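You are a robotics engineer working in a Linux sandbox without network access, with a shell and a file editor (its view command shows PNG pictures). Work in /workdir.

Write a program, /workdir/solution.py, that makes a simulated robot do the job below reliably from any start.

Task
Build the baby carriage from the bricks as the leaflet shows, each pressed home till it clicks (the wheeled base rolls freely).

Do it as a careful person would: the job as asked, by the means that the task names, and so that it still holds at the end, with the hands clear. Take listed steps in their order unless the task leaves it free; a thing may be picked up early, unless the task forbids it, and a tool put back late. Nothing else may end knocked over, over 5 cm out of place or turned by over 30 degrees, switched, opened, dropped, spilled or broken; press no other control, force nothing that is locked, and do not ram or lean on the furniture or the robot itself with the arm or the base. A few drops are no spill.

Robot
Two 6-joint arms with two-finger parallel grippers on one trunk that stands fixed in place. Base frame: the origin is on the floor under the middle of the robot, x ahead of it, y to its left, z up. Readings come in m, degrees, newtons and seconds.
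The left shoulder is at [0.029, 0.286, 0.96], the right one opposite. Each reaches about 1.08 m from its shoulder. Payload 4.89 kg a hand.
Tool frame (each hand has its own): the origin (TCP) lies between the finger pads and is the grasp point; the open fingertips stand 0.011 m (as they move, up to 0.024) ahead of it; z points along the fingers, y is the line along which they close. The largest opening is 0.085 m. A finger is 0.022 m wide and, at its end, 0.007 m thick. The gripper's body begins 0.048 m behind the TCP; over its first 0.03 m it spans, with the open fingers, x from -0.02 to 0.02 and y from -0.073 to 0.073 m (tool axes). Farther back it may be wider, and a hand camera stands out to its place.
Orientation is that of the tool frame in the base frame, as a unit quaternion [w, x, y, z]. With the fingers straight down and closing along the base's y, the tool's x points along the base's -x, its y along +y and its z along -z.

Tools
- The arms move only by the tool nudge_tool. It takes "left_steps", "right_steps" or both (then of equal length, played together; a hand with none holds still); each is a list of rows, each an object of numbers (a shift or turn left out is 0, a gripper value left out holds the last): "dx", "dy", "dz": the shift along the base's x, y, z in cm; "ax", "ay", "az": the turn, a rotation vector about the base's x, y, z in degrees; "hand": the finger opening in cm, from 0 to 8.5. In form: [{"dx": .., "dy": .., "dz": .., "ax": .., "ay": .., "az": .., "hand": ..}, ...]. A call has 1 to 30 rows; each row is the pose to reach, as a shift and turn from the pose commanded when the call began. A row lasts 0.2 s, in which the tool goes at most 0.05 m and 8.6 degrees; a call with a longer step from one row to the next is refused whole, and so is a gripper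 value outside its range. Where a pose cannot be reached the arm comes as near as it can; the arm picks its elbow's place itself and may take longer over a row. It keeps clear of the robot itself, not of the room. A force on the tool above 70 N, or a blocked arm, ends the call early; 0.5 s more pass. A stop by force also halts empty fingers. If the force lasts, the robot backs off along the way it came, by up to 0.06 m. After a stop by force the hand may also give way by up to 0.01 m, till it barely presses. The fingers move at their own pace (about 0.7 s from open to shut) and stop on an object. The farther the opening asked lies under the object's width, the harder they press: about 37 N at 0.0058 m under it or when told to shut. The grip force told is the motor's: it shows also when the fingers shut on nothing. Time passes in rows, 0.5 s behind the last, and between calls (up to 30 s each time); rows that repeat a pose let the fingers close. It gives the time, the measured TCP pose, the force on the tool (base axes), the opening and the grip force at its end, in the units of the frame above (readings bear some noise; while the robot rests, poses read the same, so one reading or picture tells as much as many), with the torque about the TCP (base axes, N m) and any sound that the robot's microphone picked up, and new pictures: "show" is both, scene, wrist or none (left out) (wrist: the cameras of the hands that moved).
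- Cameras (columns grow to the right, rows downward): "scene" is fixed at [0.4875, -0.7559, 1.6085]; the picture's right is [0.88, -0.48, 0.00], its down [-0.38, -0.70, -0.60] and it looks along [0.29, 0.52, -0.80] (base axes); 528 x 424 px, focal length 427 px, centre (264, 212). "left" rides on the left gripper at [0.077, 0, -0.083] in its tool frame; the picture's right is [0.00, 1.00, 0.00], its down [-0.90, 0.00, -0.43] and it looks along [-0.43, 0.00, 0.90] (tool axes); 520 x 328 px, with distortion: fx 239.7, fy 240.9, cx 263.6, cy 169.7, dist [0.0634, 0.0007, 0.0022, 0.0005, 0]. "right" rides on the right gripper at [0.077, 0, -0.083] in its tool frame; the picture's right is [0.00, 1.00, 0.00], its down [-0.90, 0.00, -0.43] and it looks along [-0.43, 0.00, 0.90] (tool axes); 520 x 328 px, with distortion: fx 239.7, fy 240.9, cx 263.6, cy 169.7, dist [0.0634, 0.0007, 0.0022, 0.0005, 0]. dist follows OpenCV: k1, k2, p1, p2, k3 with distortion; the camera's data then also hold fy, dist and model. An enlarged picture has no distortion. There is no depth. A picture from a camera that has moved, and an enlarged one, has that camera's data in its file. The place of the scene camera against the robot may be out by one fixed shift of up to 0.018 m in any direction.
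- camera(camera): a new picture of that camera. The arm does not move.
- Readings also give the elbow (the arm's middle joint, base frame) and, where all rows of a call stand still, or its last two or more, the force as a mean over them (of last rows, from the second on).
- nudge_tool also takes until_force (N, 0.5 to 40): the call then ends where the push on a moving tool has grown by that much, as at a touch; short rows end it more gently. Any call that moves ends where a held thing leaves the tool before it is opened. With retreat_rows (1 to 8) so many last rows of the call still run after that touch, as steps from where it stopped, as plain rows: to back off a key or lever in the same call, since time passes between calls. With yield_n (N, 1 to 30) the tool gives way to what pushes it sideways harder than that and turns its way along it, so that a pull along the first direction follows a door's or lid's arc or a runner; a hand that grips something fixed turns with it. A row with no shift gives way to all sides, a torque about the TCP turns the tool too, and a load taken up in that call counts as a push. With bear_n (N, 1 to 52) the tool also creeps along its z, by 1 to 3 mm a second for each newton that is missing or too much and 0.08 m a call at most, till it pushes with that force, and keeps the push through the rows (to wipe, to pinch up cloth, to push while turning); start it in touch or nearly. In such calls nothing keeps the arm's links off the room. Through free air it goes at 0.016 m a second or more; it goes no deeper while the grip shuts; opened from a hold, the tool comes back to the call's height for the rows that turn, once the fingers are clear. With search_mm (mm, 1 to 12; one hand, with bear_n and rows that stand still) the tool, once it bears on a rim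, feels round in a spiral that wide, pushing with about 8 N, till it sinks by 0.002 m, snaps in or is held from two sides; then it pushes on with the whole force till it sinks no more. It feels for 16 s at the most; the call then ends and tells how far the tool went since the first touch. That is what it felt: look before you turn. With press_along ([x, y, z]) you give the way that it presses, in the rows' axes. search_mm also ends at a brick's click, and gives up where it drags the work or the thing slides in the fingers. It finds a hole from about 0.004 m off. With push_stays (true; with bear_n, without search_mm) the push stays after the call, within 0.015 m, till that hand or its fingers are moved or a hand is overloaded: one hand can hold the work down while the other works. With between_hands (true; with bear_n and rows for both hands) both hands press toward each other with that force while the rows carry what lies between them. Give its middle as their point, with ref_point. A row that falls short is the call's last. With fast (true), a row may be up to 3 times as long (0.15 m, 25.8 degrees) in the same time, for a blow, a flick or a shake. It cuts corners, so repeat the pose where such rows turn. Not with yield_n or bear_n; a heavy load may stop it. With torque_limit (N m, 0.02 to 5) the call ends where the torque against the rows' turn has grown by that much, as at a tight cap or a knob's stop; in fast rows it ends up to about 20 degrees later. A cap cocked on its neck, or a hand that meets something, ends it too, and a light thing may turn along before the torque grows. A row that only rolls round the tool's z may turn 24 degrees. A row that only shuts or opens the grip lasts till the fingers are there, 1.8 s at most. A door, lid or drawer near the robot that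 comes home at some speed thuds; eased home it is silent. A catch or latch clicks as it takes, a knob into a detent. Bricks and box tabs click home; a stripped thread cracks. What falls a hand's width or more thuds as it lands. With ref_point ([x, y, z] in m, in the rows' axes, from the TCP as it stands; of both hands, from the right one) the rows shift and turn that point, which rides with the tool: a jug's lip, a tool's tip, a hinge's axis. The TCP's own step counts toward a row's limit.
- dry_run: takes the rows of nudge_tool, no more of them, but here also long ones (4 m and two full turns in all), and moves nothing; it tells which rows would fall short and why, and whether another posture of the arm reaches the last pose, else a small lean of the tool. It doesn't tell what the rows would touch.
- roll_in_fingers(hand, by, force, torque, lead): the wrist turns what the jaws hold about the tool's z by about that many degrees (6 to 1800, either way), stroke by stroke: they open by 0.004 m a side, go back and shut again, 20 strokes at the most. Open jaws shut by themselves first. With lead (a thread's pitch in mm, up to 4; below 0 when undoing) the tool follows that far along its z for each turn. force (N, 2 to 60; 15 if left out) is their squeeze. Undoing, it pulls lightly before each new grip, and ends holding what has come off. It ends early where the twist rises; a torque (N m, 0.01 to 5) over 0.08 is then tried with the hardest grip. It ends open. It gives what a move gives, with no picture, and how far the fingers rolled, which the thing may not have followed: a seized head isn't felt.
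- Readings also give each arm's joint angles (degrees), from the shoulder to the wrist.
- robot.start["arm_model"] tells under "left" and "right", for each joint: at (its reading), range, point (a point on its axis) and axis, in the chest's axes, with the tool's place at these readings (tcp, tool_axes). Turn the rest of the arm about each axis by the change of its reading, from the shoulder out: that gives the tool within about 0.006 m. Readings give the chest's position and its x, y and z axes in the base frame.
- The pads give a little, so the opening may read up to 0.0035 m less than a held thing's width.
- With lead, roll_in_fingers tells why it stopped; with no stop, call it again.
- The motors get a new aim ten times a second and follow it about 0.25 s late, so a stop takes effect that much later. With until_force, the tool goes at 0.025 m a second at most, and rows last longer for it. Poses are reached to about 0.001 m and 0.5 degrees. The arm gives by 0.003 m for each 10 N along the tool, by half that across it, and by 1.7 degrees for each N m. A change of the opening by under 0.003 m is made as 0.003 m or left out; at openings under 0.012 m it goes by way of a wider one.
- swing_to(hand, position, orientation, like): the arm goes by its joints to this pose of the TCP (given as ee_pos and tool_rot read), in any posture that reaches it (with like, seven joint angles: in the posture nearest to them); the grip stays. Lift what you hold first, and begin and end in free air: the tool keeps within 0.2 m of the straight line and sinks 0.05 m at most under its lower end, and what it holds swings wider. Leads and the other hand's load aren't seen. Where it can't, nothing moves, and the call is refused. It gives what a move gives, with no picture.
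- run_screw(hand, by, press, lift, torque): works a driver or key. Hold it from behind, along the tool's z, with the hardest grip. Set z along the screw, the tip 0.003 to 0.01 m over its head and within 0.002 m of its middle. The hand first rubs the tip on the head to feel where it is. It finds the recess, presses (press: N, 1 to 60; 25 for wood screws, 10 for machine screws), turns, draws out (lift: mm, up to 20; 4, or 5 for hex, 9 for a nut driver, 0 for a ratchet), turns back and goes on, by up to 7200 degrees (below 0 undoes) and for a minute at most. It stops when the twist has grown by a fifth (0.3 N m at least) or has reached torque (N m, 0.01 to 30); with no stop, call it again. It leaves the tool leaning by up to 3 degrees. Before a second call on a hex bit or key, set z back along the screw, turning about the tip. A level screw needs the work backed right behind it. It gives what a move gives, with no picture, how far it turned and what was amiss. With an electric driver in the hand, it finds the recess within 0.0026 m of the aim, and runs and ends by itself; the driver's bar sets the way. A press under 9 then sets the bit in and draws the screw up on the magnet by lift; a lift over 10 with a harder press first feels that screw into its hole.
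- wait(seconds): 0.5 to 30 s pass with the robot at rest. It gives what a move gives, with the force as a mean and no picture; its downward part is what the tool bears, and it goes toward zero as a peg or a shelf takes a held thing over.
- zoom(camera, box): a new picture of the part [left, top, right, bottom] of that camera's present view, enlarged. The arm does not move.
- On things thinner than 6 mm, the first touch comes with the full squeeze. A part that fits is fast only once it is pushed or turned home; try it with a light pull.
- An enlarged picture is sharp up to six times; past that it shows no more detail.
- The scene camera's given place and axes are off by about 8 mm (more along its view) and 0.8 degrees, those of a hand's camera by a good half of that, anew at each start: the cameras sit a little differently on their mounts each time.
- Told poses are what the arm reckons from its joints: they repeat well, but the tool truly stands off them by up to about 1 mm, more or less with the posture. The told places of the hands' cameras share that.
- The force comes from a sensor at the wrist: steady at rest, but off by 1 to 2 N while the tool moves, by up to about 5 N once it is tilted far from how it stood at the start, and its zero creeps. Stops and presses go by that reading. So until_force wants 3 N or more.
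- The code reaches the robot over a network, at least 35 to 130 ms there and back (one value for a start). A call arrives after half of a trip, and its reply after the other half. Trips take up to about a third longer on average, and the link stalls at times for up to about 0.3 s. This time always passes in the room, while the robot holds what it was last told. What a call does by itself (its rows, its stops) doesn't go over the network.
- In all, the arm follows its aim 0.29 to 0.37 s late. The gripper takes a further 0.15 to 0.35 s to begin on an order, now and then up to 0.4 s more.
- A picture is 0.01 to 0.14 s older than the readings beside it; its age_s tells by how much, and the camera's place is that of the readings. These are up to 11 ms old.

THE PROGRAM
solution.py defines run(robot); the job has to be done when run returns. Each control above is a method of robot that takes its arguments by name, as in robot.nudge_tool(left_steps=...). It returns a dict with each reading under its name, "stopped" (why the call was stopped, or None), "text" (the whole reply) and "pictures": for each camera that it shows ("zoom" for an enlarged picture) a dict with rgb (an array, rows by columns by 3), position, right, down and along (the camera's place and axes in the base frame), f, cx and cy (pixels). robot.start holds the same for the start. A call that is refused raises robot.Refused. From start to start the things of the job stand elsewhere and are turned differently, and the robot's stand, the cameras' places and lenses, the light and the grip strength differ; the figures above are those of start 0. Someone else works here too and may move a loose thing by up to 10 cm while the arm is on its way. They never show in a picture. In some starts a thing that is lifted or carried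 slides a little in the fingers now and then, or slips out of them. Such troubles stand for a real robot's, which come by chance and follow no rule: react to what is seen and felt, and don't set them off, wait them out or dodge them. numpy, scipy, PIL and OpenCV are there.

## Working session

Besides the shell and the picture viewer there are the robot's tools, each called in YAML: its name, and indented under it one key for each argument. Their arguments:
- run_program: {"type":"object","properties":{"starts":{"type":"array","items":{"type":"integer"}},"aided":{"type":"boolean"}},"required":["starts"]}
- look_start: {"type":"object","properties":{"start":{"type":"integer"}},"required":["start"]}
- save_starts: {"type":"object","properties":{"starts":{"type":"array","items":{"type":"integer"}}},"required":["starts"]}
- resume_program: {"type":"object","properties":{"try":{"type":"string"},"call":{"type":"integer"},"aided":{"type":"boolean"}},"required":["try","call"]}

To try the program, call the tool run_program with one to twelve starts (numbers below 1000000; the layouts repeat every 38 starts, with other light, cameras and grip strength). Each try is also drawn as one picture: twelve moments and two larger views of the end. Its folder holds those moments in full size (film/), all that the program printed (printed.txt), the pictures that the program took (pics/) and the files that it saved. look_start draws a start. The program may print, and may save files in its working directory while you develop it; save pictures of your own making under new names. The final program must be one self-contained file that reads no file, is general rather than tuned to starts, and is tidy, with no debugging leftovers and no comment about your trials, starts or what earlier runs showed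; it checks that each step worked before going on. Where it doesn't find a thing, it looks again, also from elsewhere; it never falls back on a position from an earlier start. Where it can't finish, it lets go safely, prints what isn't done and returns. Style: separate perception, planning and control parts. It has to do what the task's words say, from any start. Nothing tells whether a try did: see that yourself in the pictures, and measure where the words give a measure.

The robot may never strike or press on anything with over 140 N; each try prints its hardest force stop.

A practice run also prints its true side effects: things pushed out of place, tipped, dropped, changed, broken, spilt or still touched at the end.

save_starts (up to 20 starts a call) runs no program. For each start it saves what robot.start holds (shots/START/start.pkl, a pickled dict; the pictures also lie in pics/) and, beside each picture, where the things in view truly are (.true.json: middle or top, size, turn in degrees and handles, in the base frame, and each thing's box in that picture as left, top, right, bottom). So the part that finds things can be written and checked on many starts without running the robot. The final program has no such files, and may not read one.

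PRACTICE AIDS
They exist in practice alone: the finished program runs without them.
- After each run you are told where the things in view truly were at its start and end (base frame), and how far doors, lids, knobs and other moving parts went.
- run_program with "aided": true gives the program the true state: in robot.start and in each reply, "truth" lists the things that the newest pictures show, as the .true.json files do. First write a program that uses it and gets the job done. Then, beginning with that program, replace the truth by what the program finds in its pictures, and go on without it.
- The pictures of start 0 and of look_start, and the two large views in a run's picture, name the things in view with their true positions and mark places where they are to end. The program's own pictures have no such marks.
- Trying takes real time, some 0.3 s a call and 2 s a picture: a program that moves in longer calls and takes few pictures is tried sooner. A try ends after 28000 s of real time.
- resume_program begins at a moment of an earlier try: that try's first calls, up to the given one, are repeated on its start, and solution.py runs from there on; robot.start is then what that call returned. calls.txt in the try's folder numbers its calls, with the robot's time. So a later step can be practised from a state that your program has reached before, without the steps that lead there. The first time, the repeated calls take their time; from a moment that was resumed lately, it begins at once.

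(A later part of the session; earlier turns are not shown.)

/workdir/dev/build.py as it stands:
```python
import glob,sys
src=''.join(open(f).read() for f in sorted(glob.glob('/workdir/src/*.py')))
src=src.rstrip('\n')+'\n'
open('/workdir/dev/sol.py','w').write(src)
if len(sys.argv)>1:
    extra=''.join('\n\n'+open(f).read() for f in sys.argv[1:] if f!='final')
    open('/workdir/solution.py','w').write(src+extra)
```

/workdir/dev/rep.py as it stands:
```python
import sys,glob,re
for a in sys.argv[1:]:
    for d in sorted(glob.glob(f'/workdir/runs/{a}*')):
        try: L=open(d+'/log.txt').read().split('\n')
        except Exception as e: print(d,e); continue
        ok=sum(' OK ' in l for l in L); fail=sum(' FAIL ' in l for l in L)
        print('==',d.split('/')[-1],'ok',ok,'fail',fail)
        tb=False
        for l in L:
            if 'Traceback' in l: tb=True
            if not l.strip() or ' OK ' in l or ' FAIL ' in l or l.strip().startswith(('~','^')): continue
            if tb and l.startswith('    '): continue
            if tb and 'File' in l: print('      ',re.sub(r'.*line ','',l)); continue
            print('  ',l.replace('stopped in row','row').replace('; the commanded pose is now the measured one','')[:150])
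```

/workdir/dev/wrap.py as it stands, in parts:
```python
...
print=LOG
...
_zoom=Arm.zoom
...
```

```bash
cd /workdir; python3 dev/rep.py 027; ls runs/027_start99 runs/027_start99/film; python3 - <<'EOF'
import cv2,glob,numpy as np
ims=[]
for d in sorted(glob.glob('/workdir/runs/027_*'),key=lambda d:int(d.split('start')[-1])):
    f=sorted(glob.glob(d+'/film/*'))
    im=cv2.imread(d+'/film.png'); print(d,im.shape,len(f))
    break
EOF
```

```text
== 027_start100 ok 17 fail 1
    113.5 #55 v24 moving the orange round brick
    140.7 #69 v26 moving the yellow 2x4 brick
    166.6 #85 v29 trouble: something new lies on the building site
    170.9 #87 v30 moving the light blue 2x2 brick
    205.2 #96 v31 trouble: the fingers did not close on the light blue 2x2 brick
    206.9 #98 v32 moving the light blue 2x2 brick
    237.9 #114 v35 moving the wheeled base
    711.5 #384 v89 looking for: green 2x2 slope
    766.9 #422 v105 moving the red 2x2 brick
    823.5 #456 v111      offset [ 0.1  -0.32  2.94  0.1   0.04 -0.58] held [-8.15 -0.33 -0.18]
    914.8 #511 v122 built 17 cpu 152 mem 314
== 027_start101 ok 17 fail 0
    116.2 #57 v25 moving the red 2x2 brick
    146.8 #73 v28 moving the wheeled base
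    177.7 #87 v30 moving the green 2x2 slope
    254.1 #131 v37 trouble: the fingers did not close on the red 2x2 brick
    866.0 #530 v114 built 17 cpu 131 mem 322
== 027_start102 ok 17 fail 3
    111.7 #55 v24 moving the light blue 2x2 brick
    142.8 #70 v26 moving the green 2x3 slope
    174.8 #87 v29 moving the wheeled base
    309.1 #161 v43 moving the white 2x6 plate
    398.7 #227 v55      offset [ 0.31  0.    2.99 -0.14 -0.58  0.  ] held [-0.95  0.16  0.2 ]
    436.6 #251 v60      offset [ 1.36 -0.33  3.79 -0.34 -0.11 -0.05] held [-1.12 -0.81 -0.62]
    437.9 #253 v61      offset [ 0.93 -0.3   6.81  0.12  0.   -0.04] held [-1.08 -0.88 -0.59]
    682.1 #411 v94      offset [-0.24  0.87  4.17 -0.02  0.08 -0.15] held [-0.42 -1.77  0.27]
    683.5 #413 v95      offset [ 0.07  0.41  7.1  -0.11 -0.11 -0.12] held [-0.23 -1.79  0.28]
    806.6 #492 v112 moving the black 2x4 brick
    871.0 #532 v119 built 17 cpu 134 mem 322
== 027_start103 ok 17 fail 1
    117.0 #57 v25 moving the yellow 2x4 brick
    148.9 #72 v27 moving the green 2x3 slope
    174.0 #88 v30 moving the wheeled base
    499.1 #285 v69      offset [ 1.25  0.17  4.22 -0.56  0.32  0.3 ] held [ 0.1  -0.64 -0.36]
    500.6 #287 v70      offset [ 1.96 -0.11  7.4  -0.63  0.05  0.19] held [ 0.05 -0.56 -0.49]
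    516.1 #298 v73 moving the pink 2x2 plate
    710.5 #413 v95 moving the red 2x2 brick
    808.0 #479 v107 moving the black 2x4 brick
    878.7 #515 v113 built 17 cpu 126 mem 327
== 027_start104 ok 17 fail 0
    134.3 #68 v30 moving the yellow 2x4 brick
    140.7 #70 v31 trouble: the yellow 2x4 brick is not where it was
    143.1 #72 v32 moving the yellow 2x4 brick
    179.1 #89 v35 moving the wheeled base
    305.3 #163 v49 moving the white 2x6 plate
    410.9 #244 v64 moving the blue 2x4 brick
    488.3 #298 v74 trouble: the yellow 2x4 brick is not in the fingers as it should be
    673.2 #411 v97 moving the green 2x4 brick
    732.9 #448 v103 moving the green 2x3 brick
    824.8 #500 v113 moving the red 2x2 brick
    952.5 #578 v127 built 17 cpu 131 mem 308
== 027_start105 ok 17 fail 0
    126.1 #59 v26 moving the wheeled base
    482.6 #265 v65 trouble: the fingers did not close on the light blue 2x2 brick
    580.6 #324 v78 moving the green 2x3 brick
    729.0 #407 v93 moving the red 2x2 brick
    862.7 #484 v107 built 17 cpu 119 mem 322
== 027_start106 ok 17 fail 2
    141.3 #72 v32 moving the wheeled base
    334.3 #199 v57 moving the blue 2x4 brick
    565.6 #351 v84 moving the red 2x2 brick
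    597.0 #366 v86 moving the green 2x4 brick
    652.3 #400 v92      offset [-0.63  0.34  4.22 -0.09  0.26 -0.07] held [-8.84 -4.58  0.01]
    653.7 #402 v93      offset [-0.76  0.07  6.92 -0.6  -0.06 -0.11] held [-9.25 -4.31  0.2 ]
    666.9 #412 v96      offset [-0.32  0.32  4.38 -0.09 -0.34  0.08] held [-9.16 -4.47  0.29]
    668.3 #414 v97      offset [-0.3   0.34  6.95 -0.46 -0.13  0.05] held [-9.29 -4.3   0.36]
    849.4 #528 v120 trouble: the black 2x4 brick is not in the fingers as it should be
    903.5 #556 v126 built 17 cpu 129 mem 316
== 027_start107 ok 16 fail 8
    112.0 #57 v25 moving the red 2x2 brick
    130.1 #65 v26 trouble: the fingers did not close on the red 2x2 brick
    139.1 #69 v28 moving the wheeled base
    262.1 #141 v42      offset [-0.4  -0.09  3.38  0.22 -0.58  0.08] held [-0.32  0.93  0.11]
    263.4 #143 v43      offset [-1.77 -0.09  6.62  0.37 -0.65 -0.01] held [0.08 1.   0.01]
    650.5 #376 v90      offset [ 0.37 -0.28  4.35  0.25  0.31  0.4 ] held [ 0.96 -0.32 -0.64]
    651.8 #378 v91      offset [ 0.76 -0.22  6.84  0.38  0.42  0.32] held [ 0.48  0.08 -0.55]
    669.8 #394 v95      offset [ 0.44  0.02  4.17 -0.03  0.4   0.32] held [ 0.67 -0.48 -0.62]
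    671.1 #396 v96      offset [ 0.82  0.81  6.93 -0.02  0.61  0.27] held [ 0.88 -0.02 -0.55]
    684.9 #407 v99      offset [ 0.51 -0.28  4.22 -0.04  0.21  0.35] held [ 0.71 -0.45 -0.63]
    686.3 #409 v100      offset [ 0.26 -0.2   6.93  0.58  0.42  0.22] held [ 0.73  0.01 -0.45]
    698.2 #418 v103      offset [0.43 0.07 4.29 0.23 0.48 0.32] held [ 1.31 -0.02 -0.55]
    699.6 #420 v104      offset [0.53 0.29 7.27 0.17 0.7  0.47] held [ 0.79 -0.31 -0.36]
    712.3 #429 v107      offset [ 0.3  -0.01  4.25 -0.07  0.6   0.72] held [ 1.05 -0.7  -0.45]
    742.8 #449 v112      offset [-0.39  0.43  3.03  0.67 -0.57  0.48] held [-6.7   0.92 -0.29]
    747.5 #452 v113      offset [ 0.19 -1.36  3.68  1.3  -0.4   0.58] held [-6.64  0.42 -0.54]
    767.2 #460 v113   thumb True
    768.3 #462 v114 moving the green 2x3 slope
    875.3 #519 v124 built 17 cpu 133 mem 322
== 027_start108 ok 17 fail 4
    125.0 #57 v25 moving the wheeled base
    202.7 #100 v32 trouble: the fingers did not close on the red 2x2 brick
    523.3 #320 v77      offset [ 0.36  0.55  3.64 -0.67 -0.03 -0.22] held [ 1.34 -1.19 -0.73]
    524.9 #322 v78      offset [ 0.51  0.55  7.79 -0.87  0.05 -0.23] held [ 1.4  -1.21 -0.94]
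    540.7 #335 v82      offset [ 0.32  0.64  3.69 -0.91 -0.49 -0.25] held [ 1.33 -1.43 -1.47]
    542.4 #337 v83      offset [ 0.14  0.65  6.78 -0.99  0.18 -0.39] held [ 1.51 -1.2  -1.61]
    670.9 #423 v101 moving the green 2x2 slope
    763.8 #477 v111 moving the green 2x3 slope
    803.1 #500 v114 trouble: the green 2x3 slope slipped out of the fingers
    833.2 #521 v119      offset [-0.35 -0.49  2.96  0.02 -0.2   0.25] held [-1.15  0.46 -0.32]
    838.5 #524 v120      offset [-0.09  0.21  6.13  0.12 -0.42  0.26] held [-0.97 -3.85 -0.27]
    898.0 #560 v128 built 17 cpu 128 mem 317
== 027_start110 ok 17 fail 4
    110.7 #57 v25 moving the pink 2x2 plate
    144.9 #74 v28 moving the wheeled base
    363.6 #203 v54 moving the yellow 2x4 brick
    574.3 #341 v79      offset [ 0.31 -0.28  4.54  0.22  2.5  -0.35] held [-0.76 -0.83 -0.22]
    575.6 #343 v80      offset [-1.21 -0.37  7.38 -0.3   3.85  0.11] held [-1.58 -0.99 -0.39]
    592.1 #358 v84      offset [ 0.33  0.12  3.06  0.36  0.61 -0.32] held [-1.14 -1.37 -0.76]
    632.1 #381 v89 moving the green 2x3 brick
    762.1 #460 v104      offset [-0.49 -0.26  3.45  0.06 -0.1  -0.55] held [-8.58 -0.11  0.5 ]
    763.4 #462 v105      offset [-0.6  -0.52  6.48  0.11 -0.11 -0.63] held [-8.67  0.07  0.45]
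    775.5 #471 v108      offset [-0.38  0.7   3.27 -0.09 -0.33  0.19] held [-8.49 -0.09  0.25]
    776.9 #473 v109      offset [-1.54  0.58  6.24 -0.64  0.14  0.1 ] held [-8.72 -0.22  0.28]
    872.3 #529 v120 built 17 cpu 127 mem 321
== 027_start111 ok 17 fail 2
    124.7 #59 v26 moving the wheeled base
    163.2 #74 v28 moving the light blue 2x2 brick
    306.6 #163 v46 moving the green 2x2 slope
    358.7 #196 v52 moving the blue 2x4 brick
    415.4 #229 v58 moving the yellow 2x4 brick
    605.7 #345 v81      offset [0.83 0.33 3.71 0.25 2.62 0.06] held [-1.79  0.3  -0.11]
    607.1 #347 v82      offset [-0.16 -0.06  8.12 -0.06  3.3   0.17] held [-1.5  -0.53 -0.22]
    748.8 #445 v102      offset [ 0.1  -0.07  3.62 -0.15  0.43 -0.41] held [ 0.53 -0.43  1.51]
    858.3 #509 v115 built 17 cpu 128 mem 324
== 027_start99 ok 17 fail 2
    113.9 #55 v24 moving the light blue 2x2 brick
    140.4 #71 v27 moving the wheeled base
    164.9 #80 v28 trouble: the wheeled base slipped out of the fingers
    166.9 #82 v29 looking for: red 2x2 brick
    221.0 #104 v42 moving the wheeled base
    417.9 #248 v69 moving the blue 2x4 brick
    535.8 #332 v84 moving the red 2x2 brick
    629.2 #389 v95      offset [ 0.82  0.86  3.52 -0.59  0.12  0.32] held [-0.32 -0.13 -1.17]
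    630.7 #391 v96      offset [ 0.62  0.84  6.41 -0.81  0.25  0.24] held [-0.35 -0.21 -1.37]
    682.4 #427 v104 moving the green 2x4 brick
    805.8 #508 v120      offset [-0.55 -0.11  2.63  0.58  0.02 -0.28] held [ 0.55 -1.    1.37]
    921.9 #578 v134 built 17 cpu 167 mem 316
runs/027_start99:
calls.txt
data.pkl
film
film.png
log.txt
moves.txt
pics
printed.txt
solution.py

runs/027_start99/film:
00_0s.png
01_29s.png
02_95s.png
03_121s.png
04_156s.png
05_221s.png
06_304s.png
07_381s.png
08_474s.png
09_587s.png
10_810s.png
11_922s.png
/workdir/runs/027_start99 (1000, 1280, 3) 12
```

View /workdir/runs/027_start99/film.png

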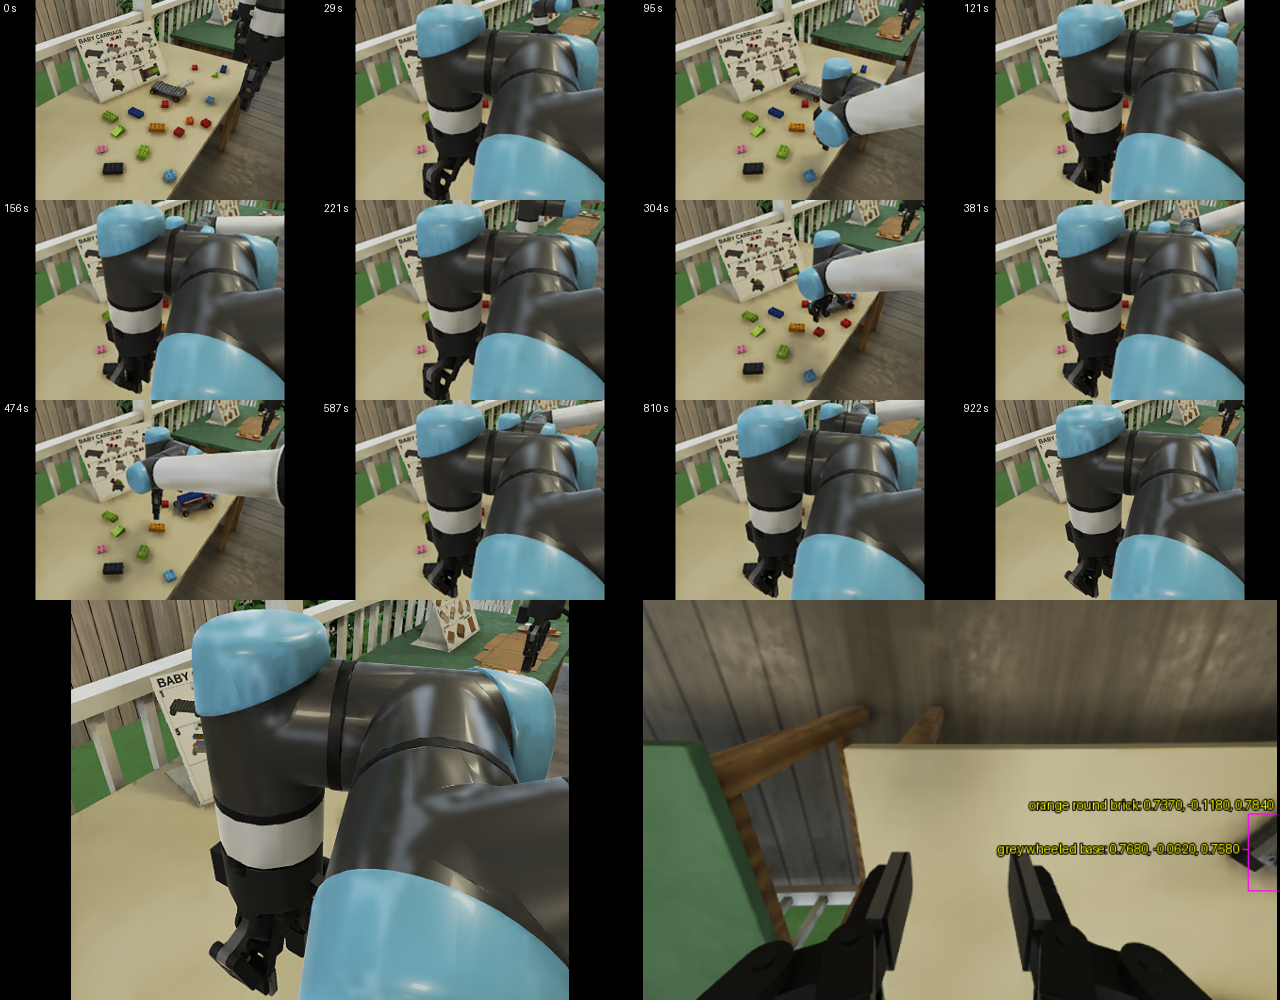

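```bash
cd /workdir; cat > dev/ends.py <<'EOF'
import cv2,glob,sys,numpy as np
ims=[]
for d in sorted(glob.glob(f'/workdir/runs/{sys.argv[1]}_*'),key=lambda d:int(d.split('start')[-1])):
    f=sorted(glob.glob(d+'/pics/*_zoom.png'),key=lambda f:int(f.split('/')[-1].split('_')[0]))[-1]
    im=cv2.resize(cv2.imread(f),(480,303),interpolation=cv2.INTER_AREA)
    cv2.putText(im,d.split('start')[-1],(5,25),0,0.8,(255,0,255),2); ims.append(im)
while len(ims)%3: ims.append(ims[0]*0)
cv2.imwrite('/workdir/dev/v.png',np.vstack([np.hstack(ims[i:i+3]) for i in range(0,len(ims),3)]))
EOF
python3 dev/ends.py 027
```

```text
(no output)
```

View /workdir/dev/v.png

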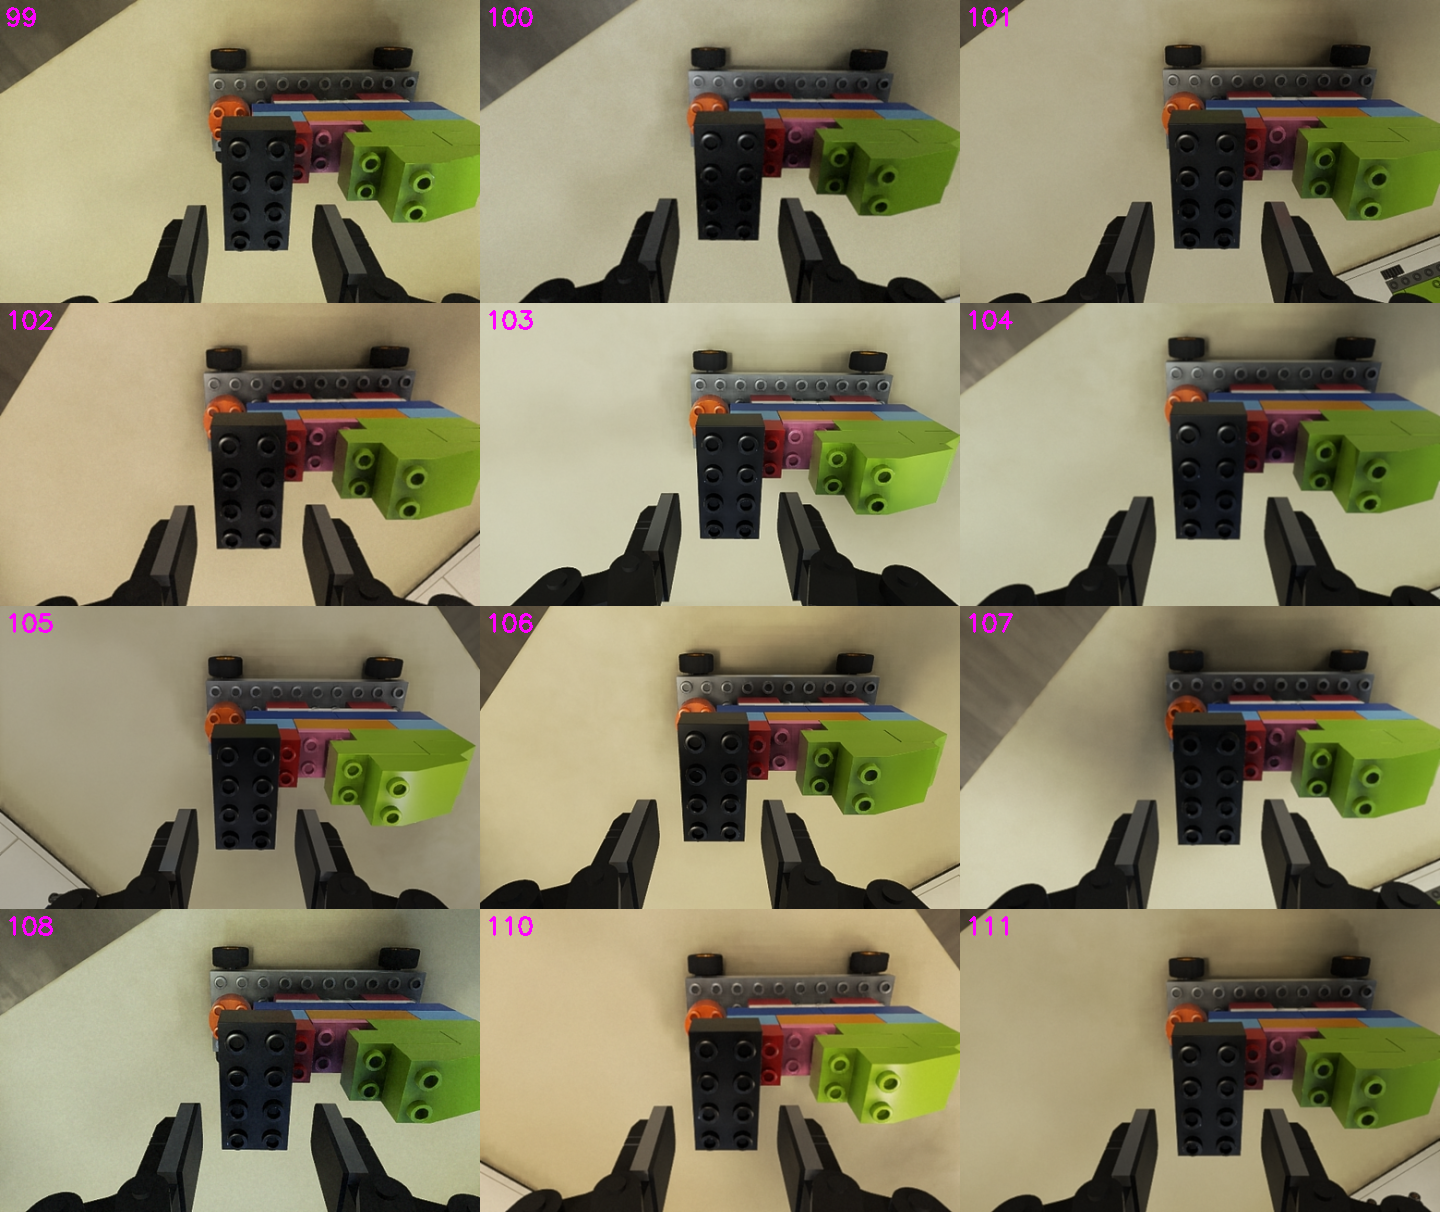

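```bash
cd /workdir; ls dev/*.png *.png 2>/dev/null | head -40; ls runs | head -12; ls runs/001*/ runs/001*/pics | head -50
```

```text
dev/leaf.png
dev/v.png
dev/v0.png
dev/v2.png
dev/v6.png
002_start1
004_start1
005_start1
006_start1
007_start19
008_start19
009_start19
009_start37
010_start37
011_start10
011_start13
011_start14ls: cannot access 'runs/001*/': No such file or directory
ls: cannot access 'runs/001*/pics': No such file or directory
```

View /workdir/dev/leaf.png

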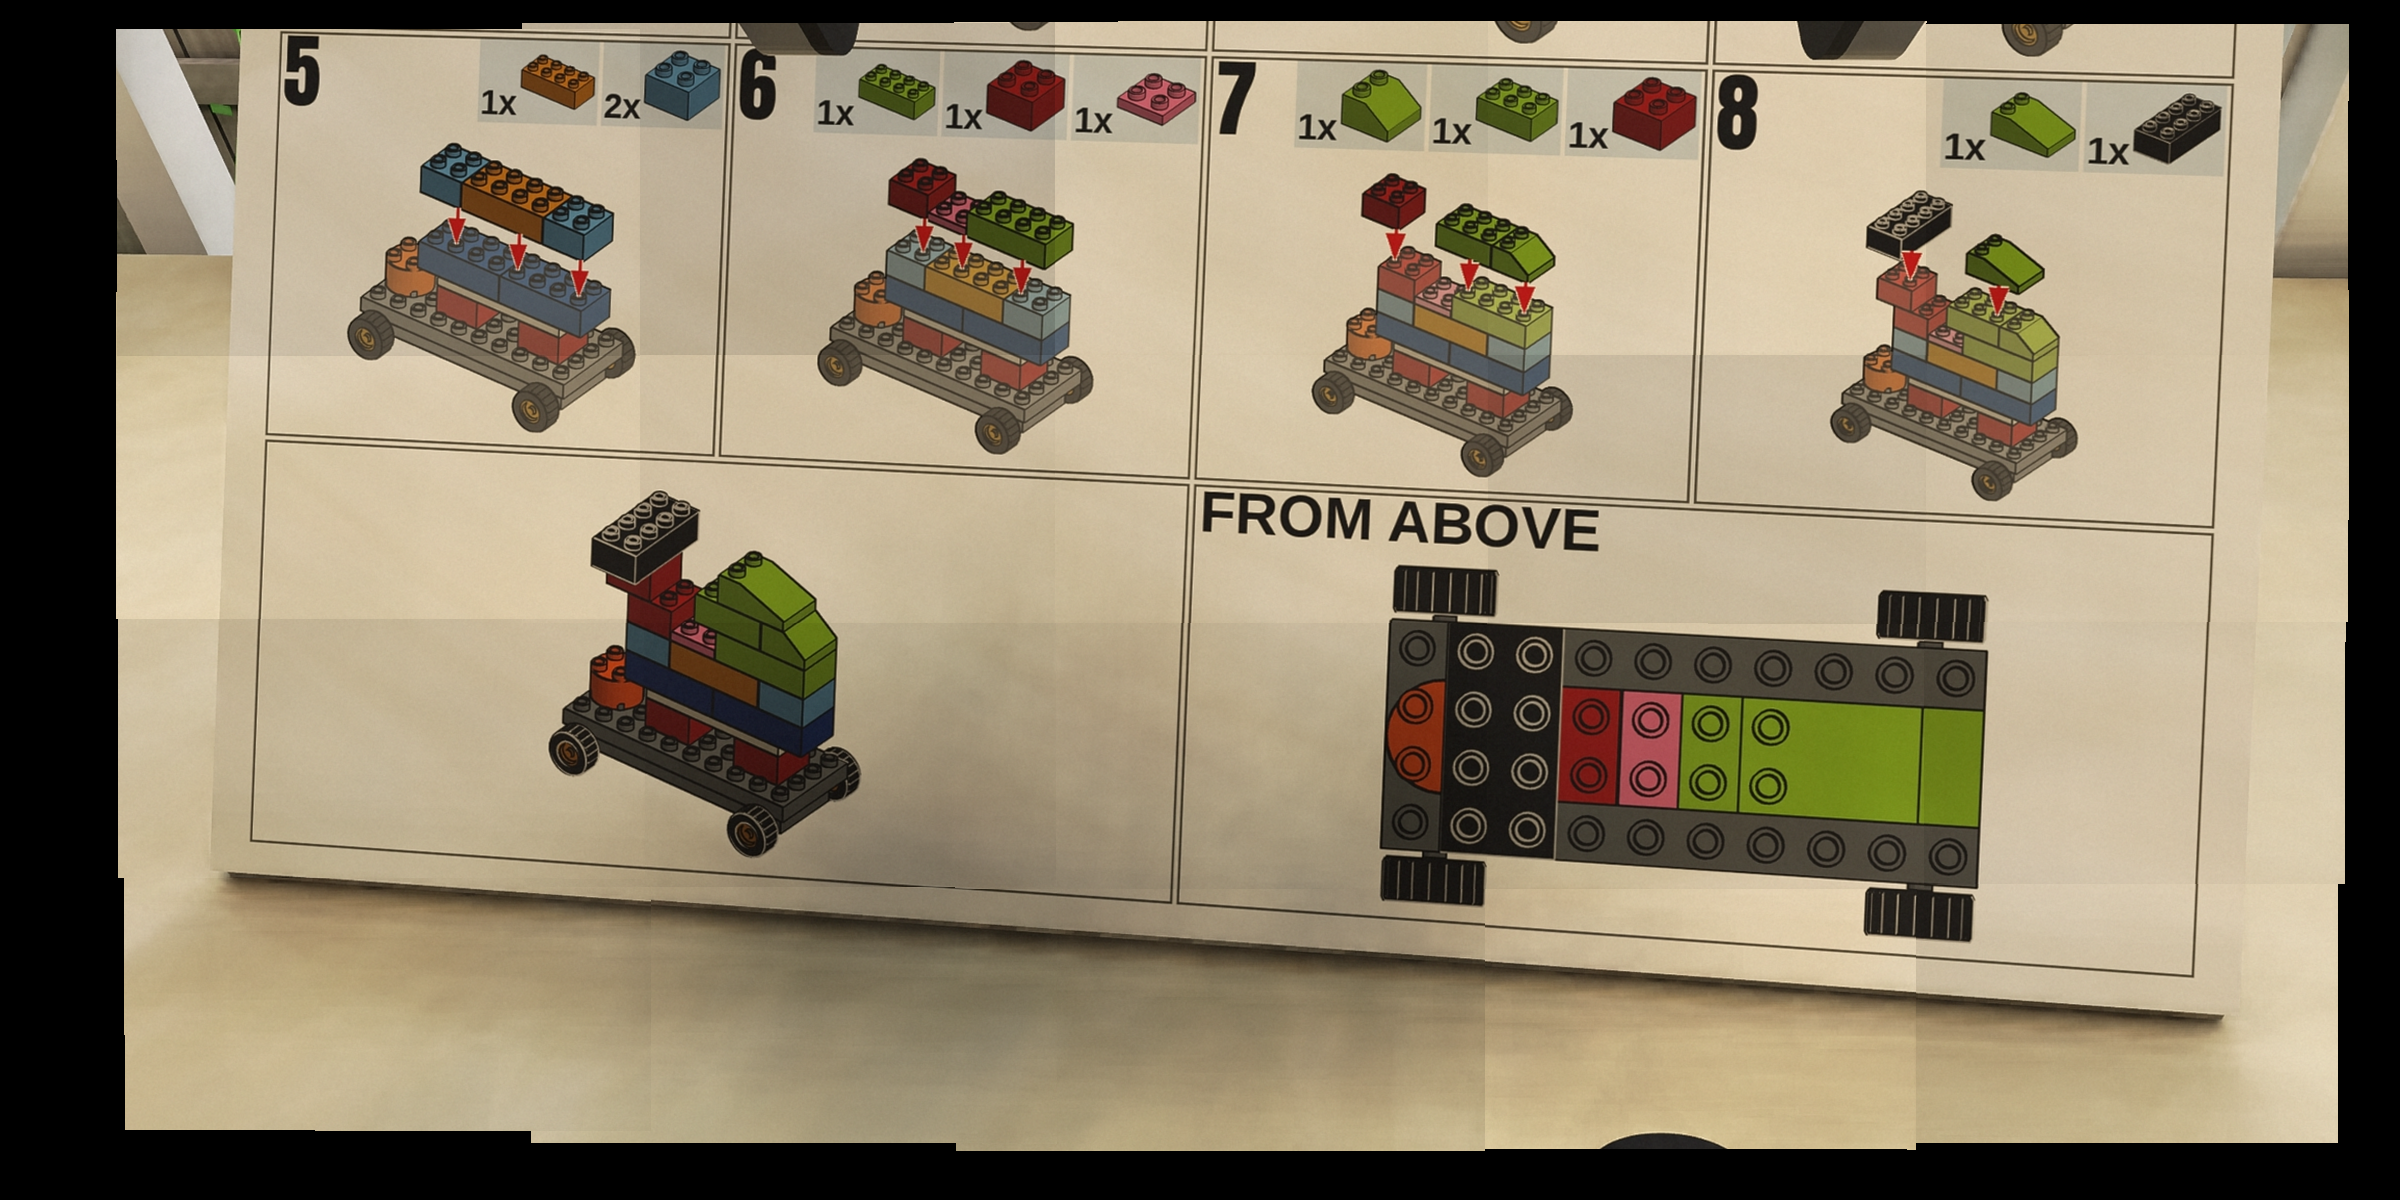

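```bash
cd /workdir; rm -rf src_bak3; cp -r src src_bak3; python3 dev/build.py final; python3 dev/lint.py; wc -l solution.py; grep -n "open(\|pickle\|truth\|LOG\|start [0-9]" solution.py; grep -n "#" solution.py | grep -v "# ====" | cut -c1-150; tail -15 solution.py; python3 -c "import solution"
```

```text
unused run
2541 solution.py
20:# Geometry
160:# The model: parts, leaflet and hand
380:# The leaflet is a card on a wedge.  Its frame is at the middle of its foot, with x pointing behind it.
426:# Perception: fitting wireframes to pictures
429:# How far a fit may move a thing: along three axes, then about them.
646:# Perception: finding parts and the leaflet
649:# The stretch of (redness, blueness) that each colour covers, with the table's colour at zero.
1057:# Perception: a part that has fallen and may lie any way up
1065:# The rounds of a search: the size of its steps, and how many poses it keeps.
1195:# Planning: what the arms reach
1298:# Planning: grips, places and routes
1305:USUAL_TABLE_HEIGHT = 0.74  # only where the cameras begin to look; the table is then measured and felt
1306:# The turn, tilt and distance of each look at the brick that a camera is checked on.
1319:        self.loose = []  # the parts that stand upright on the table
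1320:        self.strays = []  # the parts that are known to lie otherwise
1848:# Control: one arm
1853:ARM_STIFFNESS = 1100.0  # newtons per metre, at its softest
1860:# A picture that no fit can make sense of counts as trouble, too.
1959:# Control: the job
1981:        self.working = None  # the arm that is at work
1982:        self.held = None  # the part in its hand, posed in the tool frame
1983:        self.origin = None  # where that part came from
1984:        self.focus = None  # the place on the table that the work last dealt with
1986:    # --- moving about ---------------------------------------------------------
2011:    # --- getting to know the scene --------------------------------------------
2141:    # --- handling parts -------------------------------------------------------
2262:            scene.strays = [part]  # its old place stays barred, for it may have lain on something
2331:    # --- building -------------------------------------------------------------
2487:    # --- the whole job --------------------------------------------------------
                self.let_go()
            if self.working:
                self.park()


def run(robot):
    builder = Builder(robot)
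    try:
        builder.build()
    except Trouble as trouble:
        print("giving up:", trouble)
    finally:
        builder.stand_clear()
    left = [f"step {slot.step}: {slot.kind.name}" for slot in builder.scene.still_to_build()]
    print("not done: " + "; ".join(left) if left else "the carriage is built")
```

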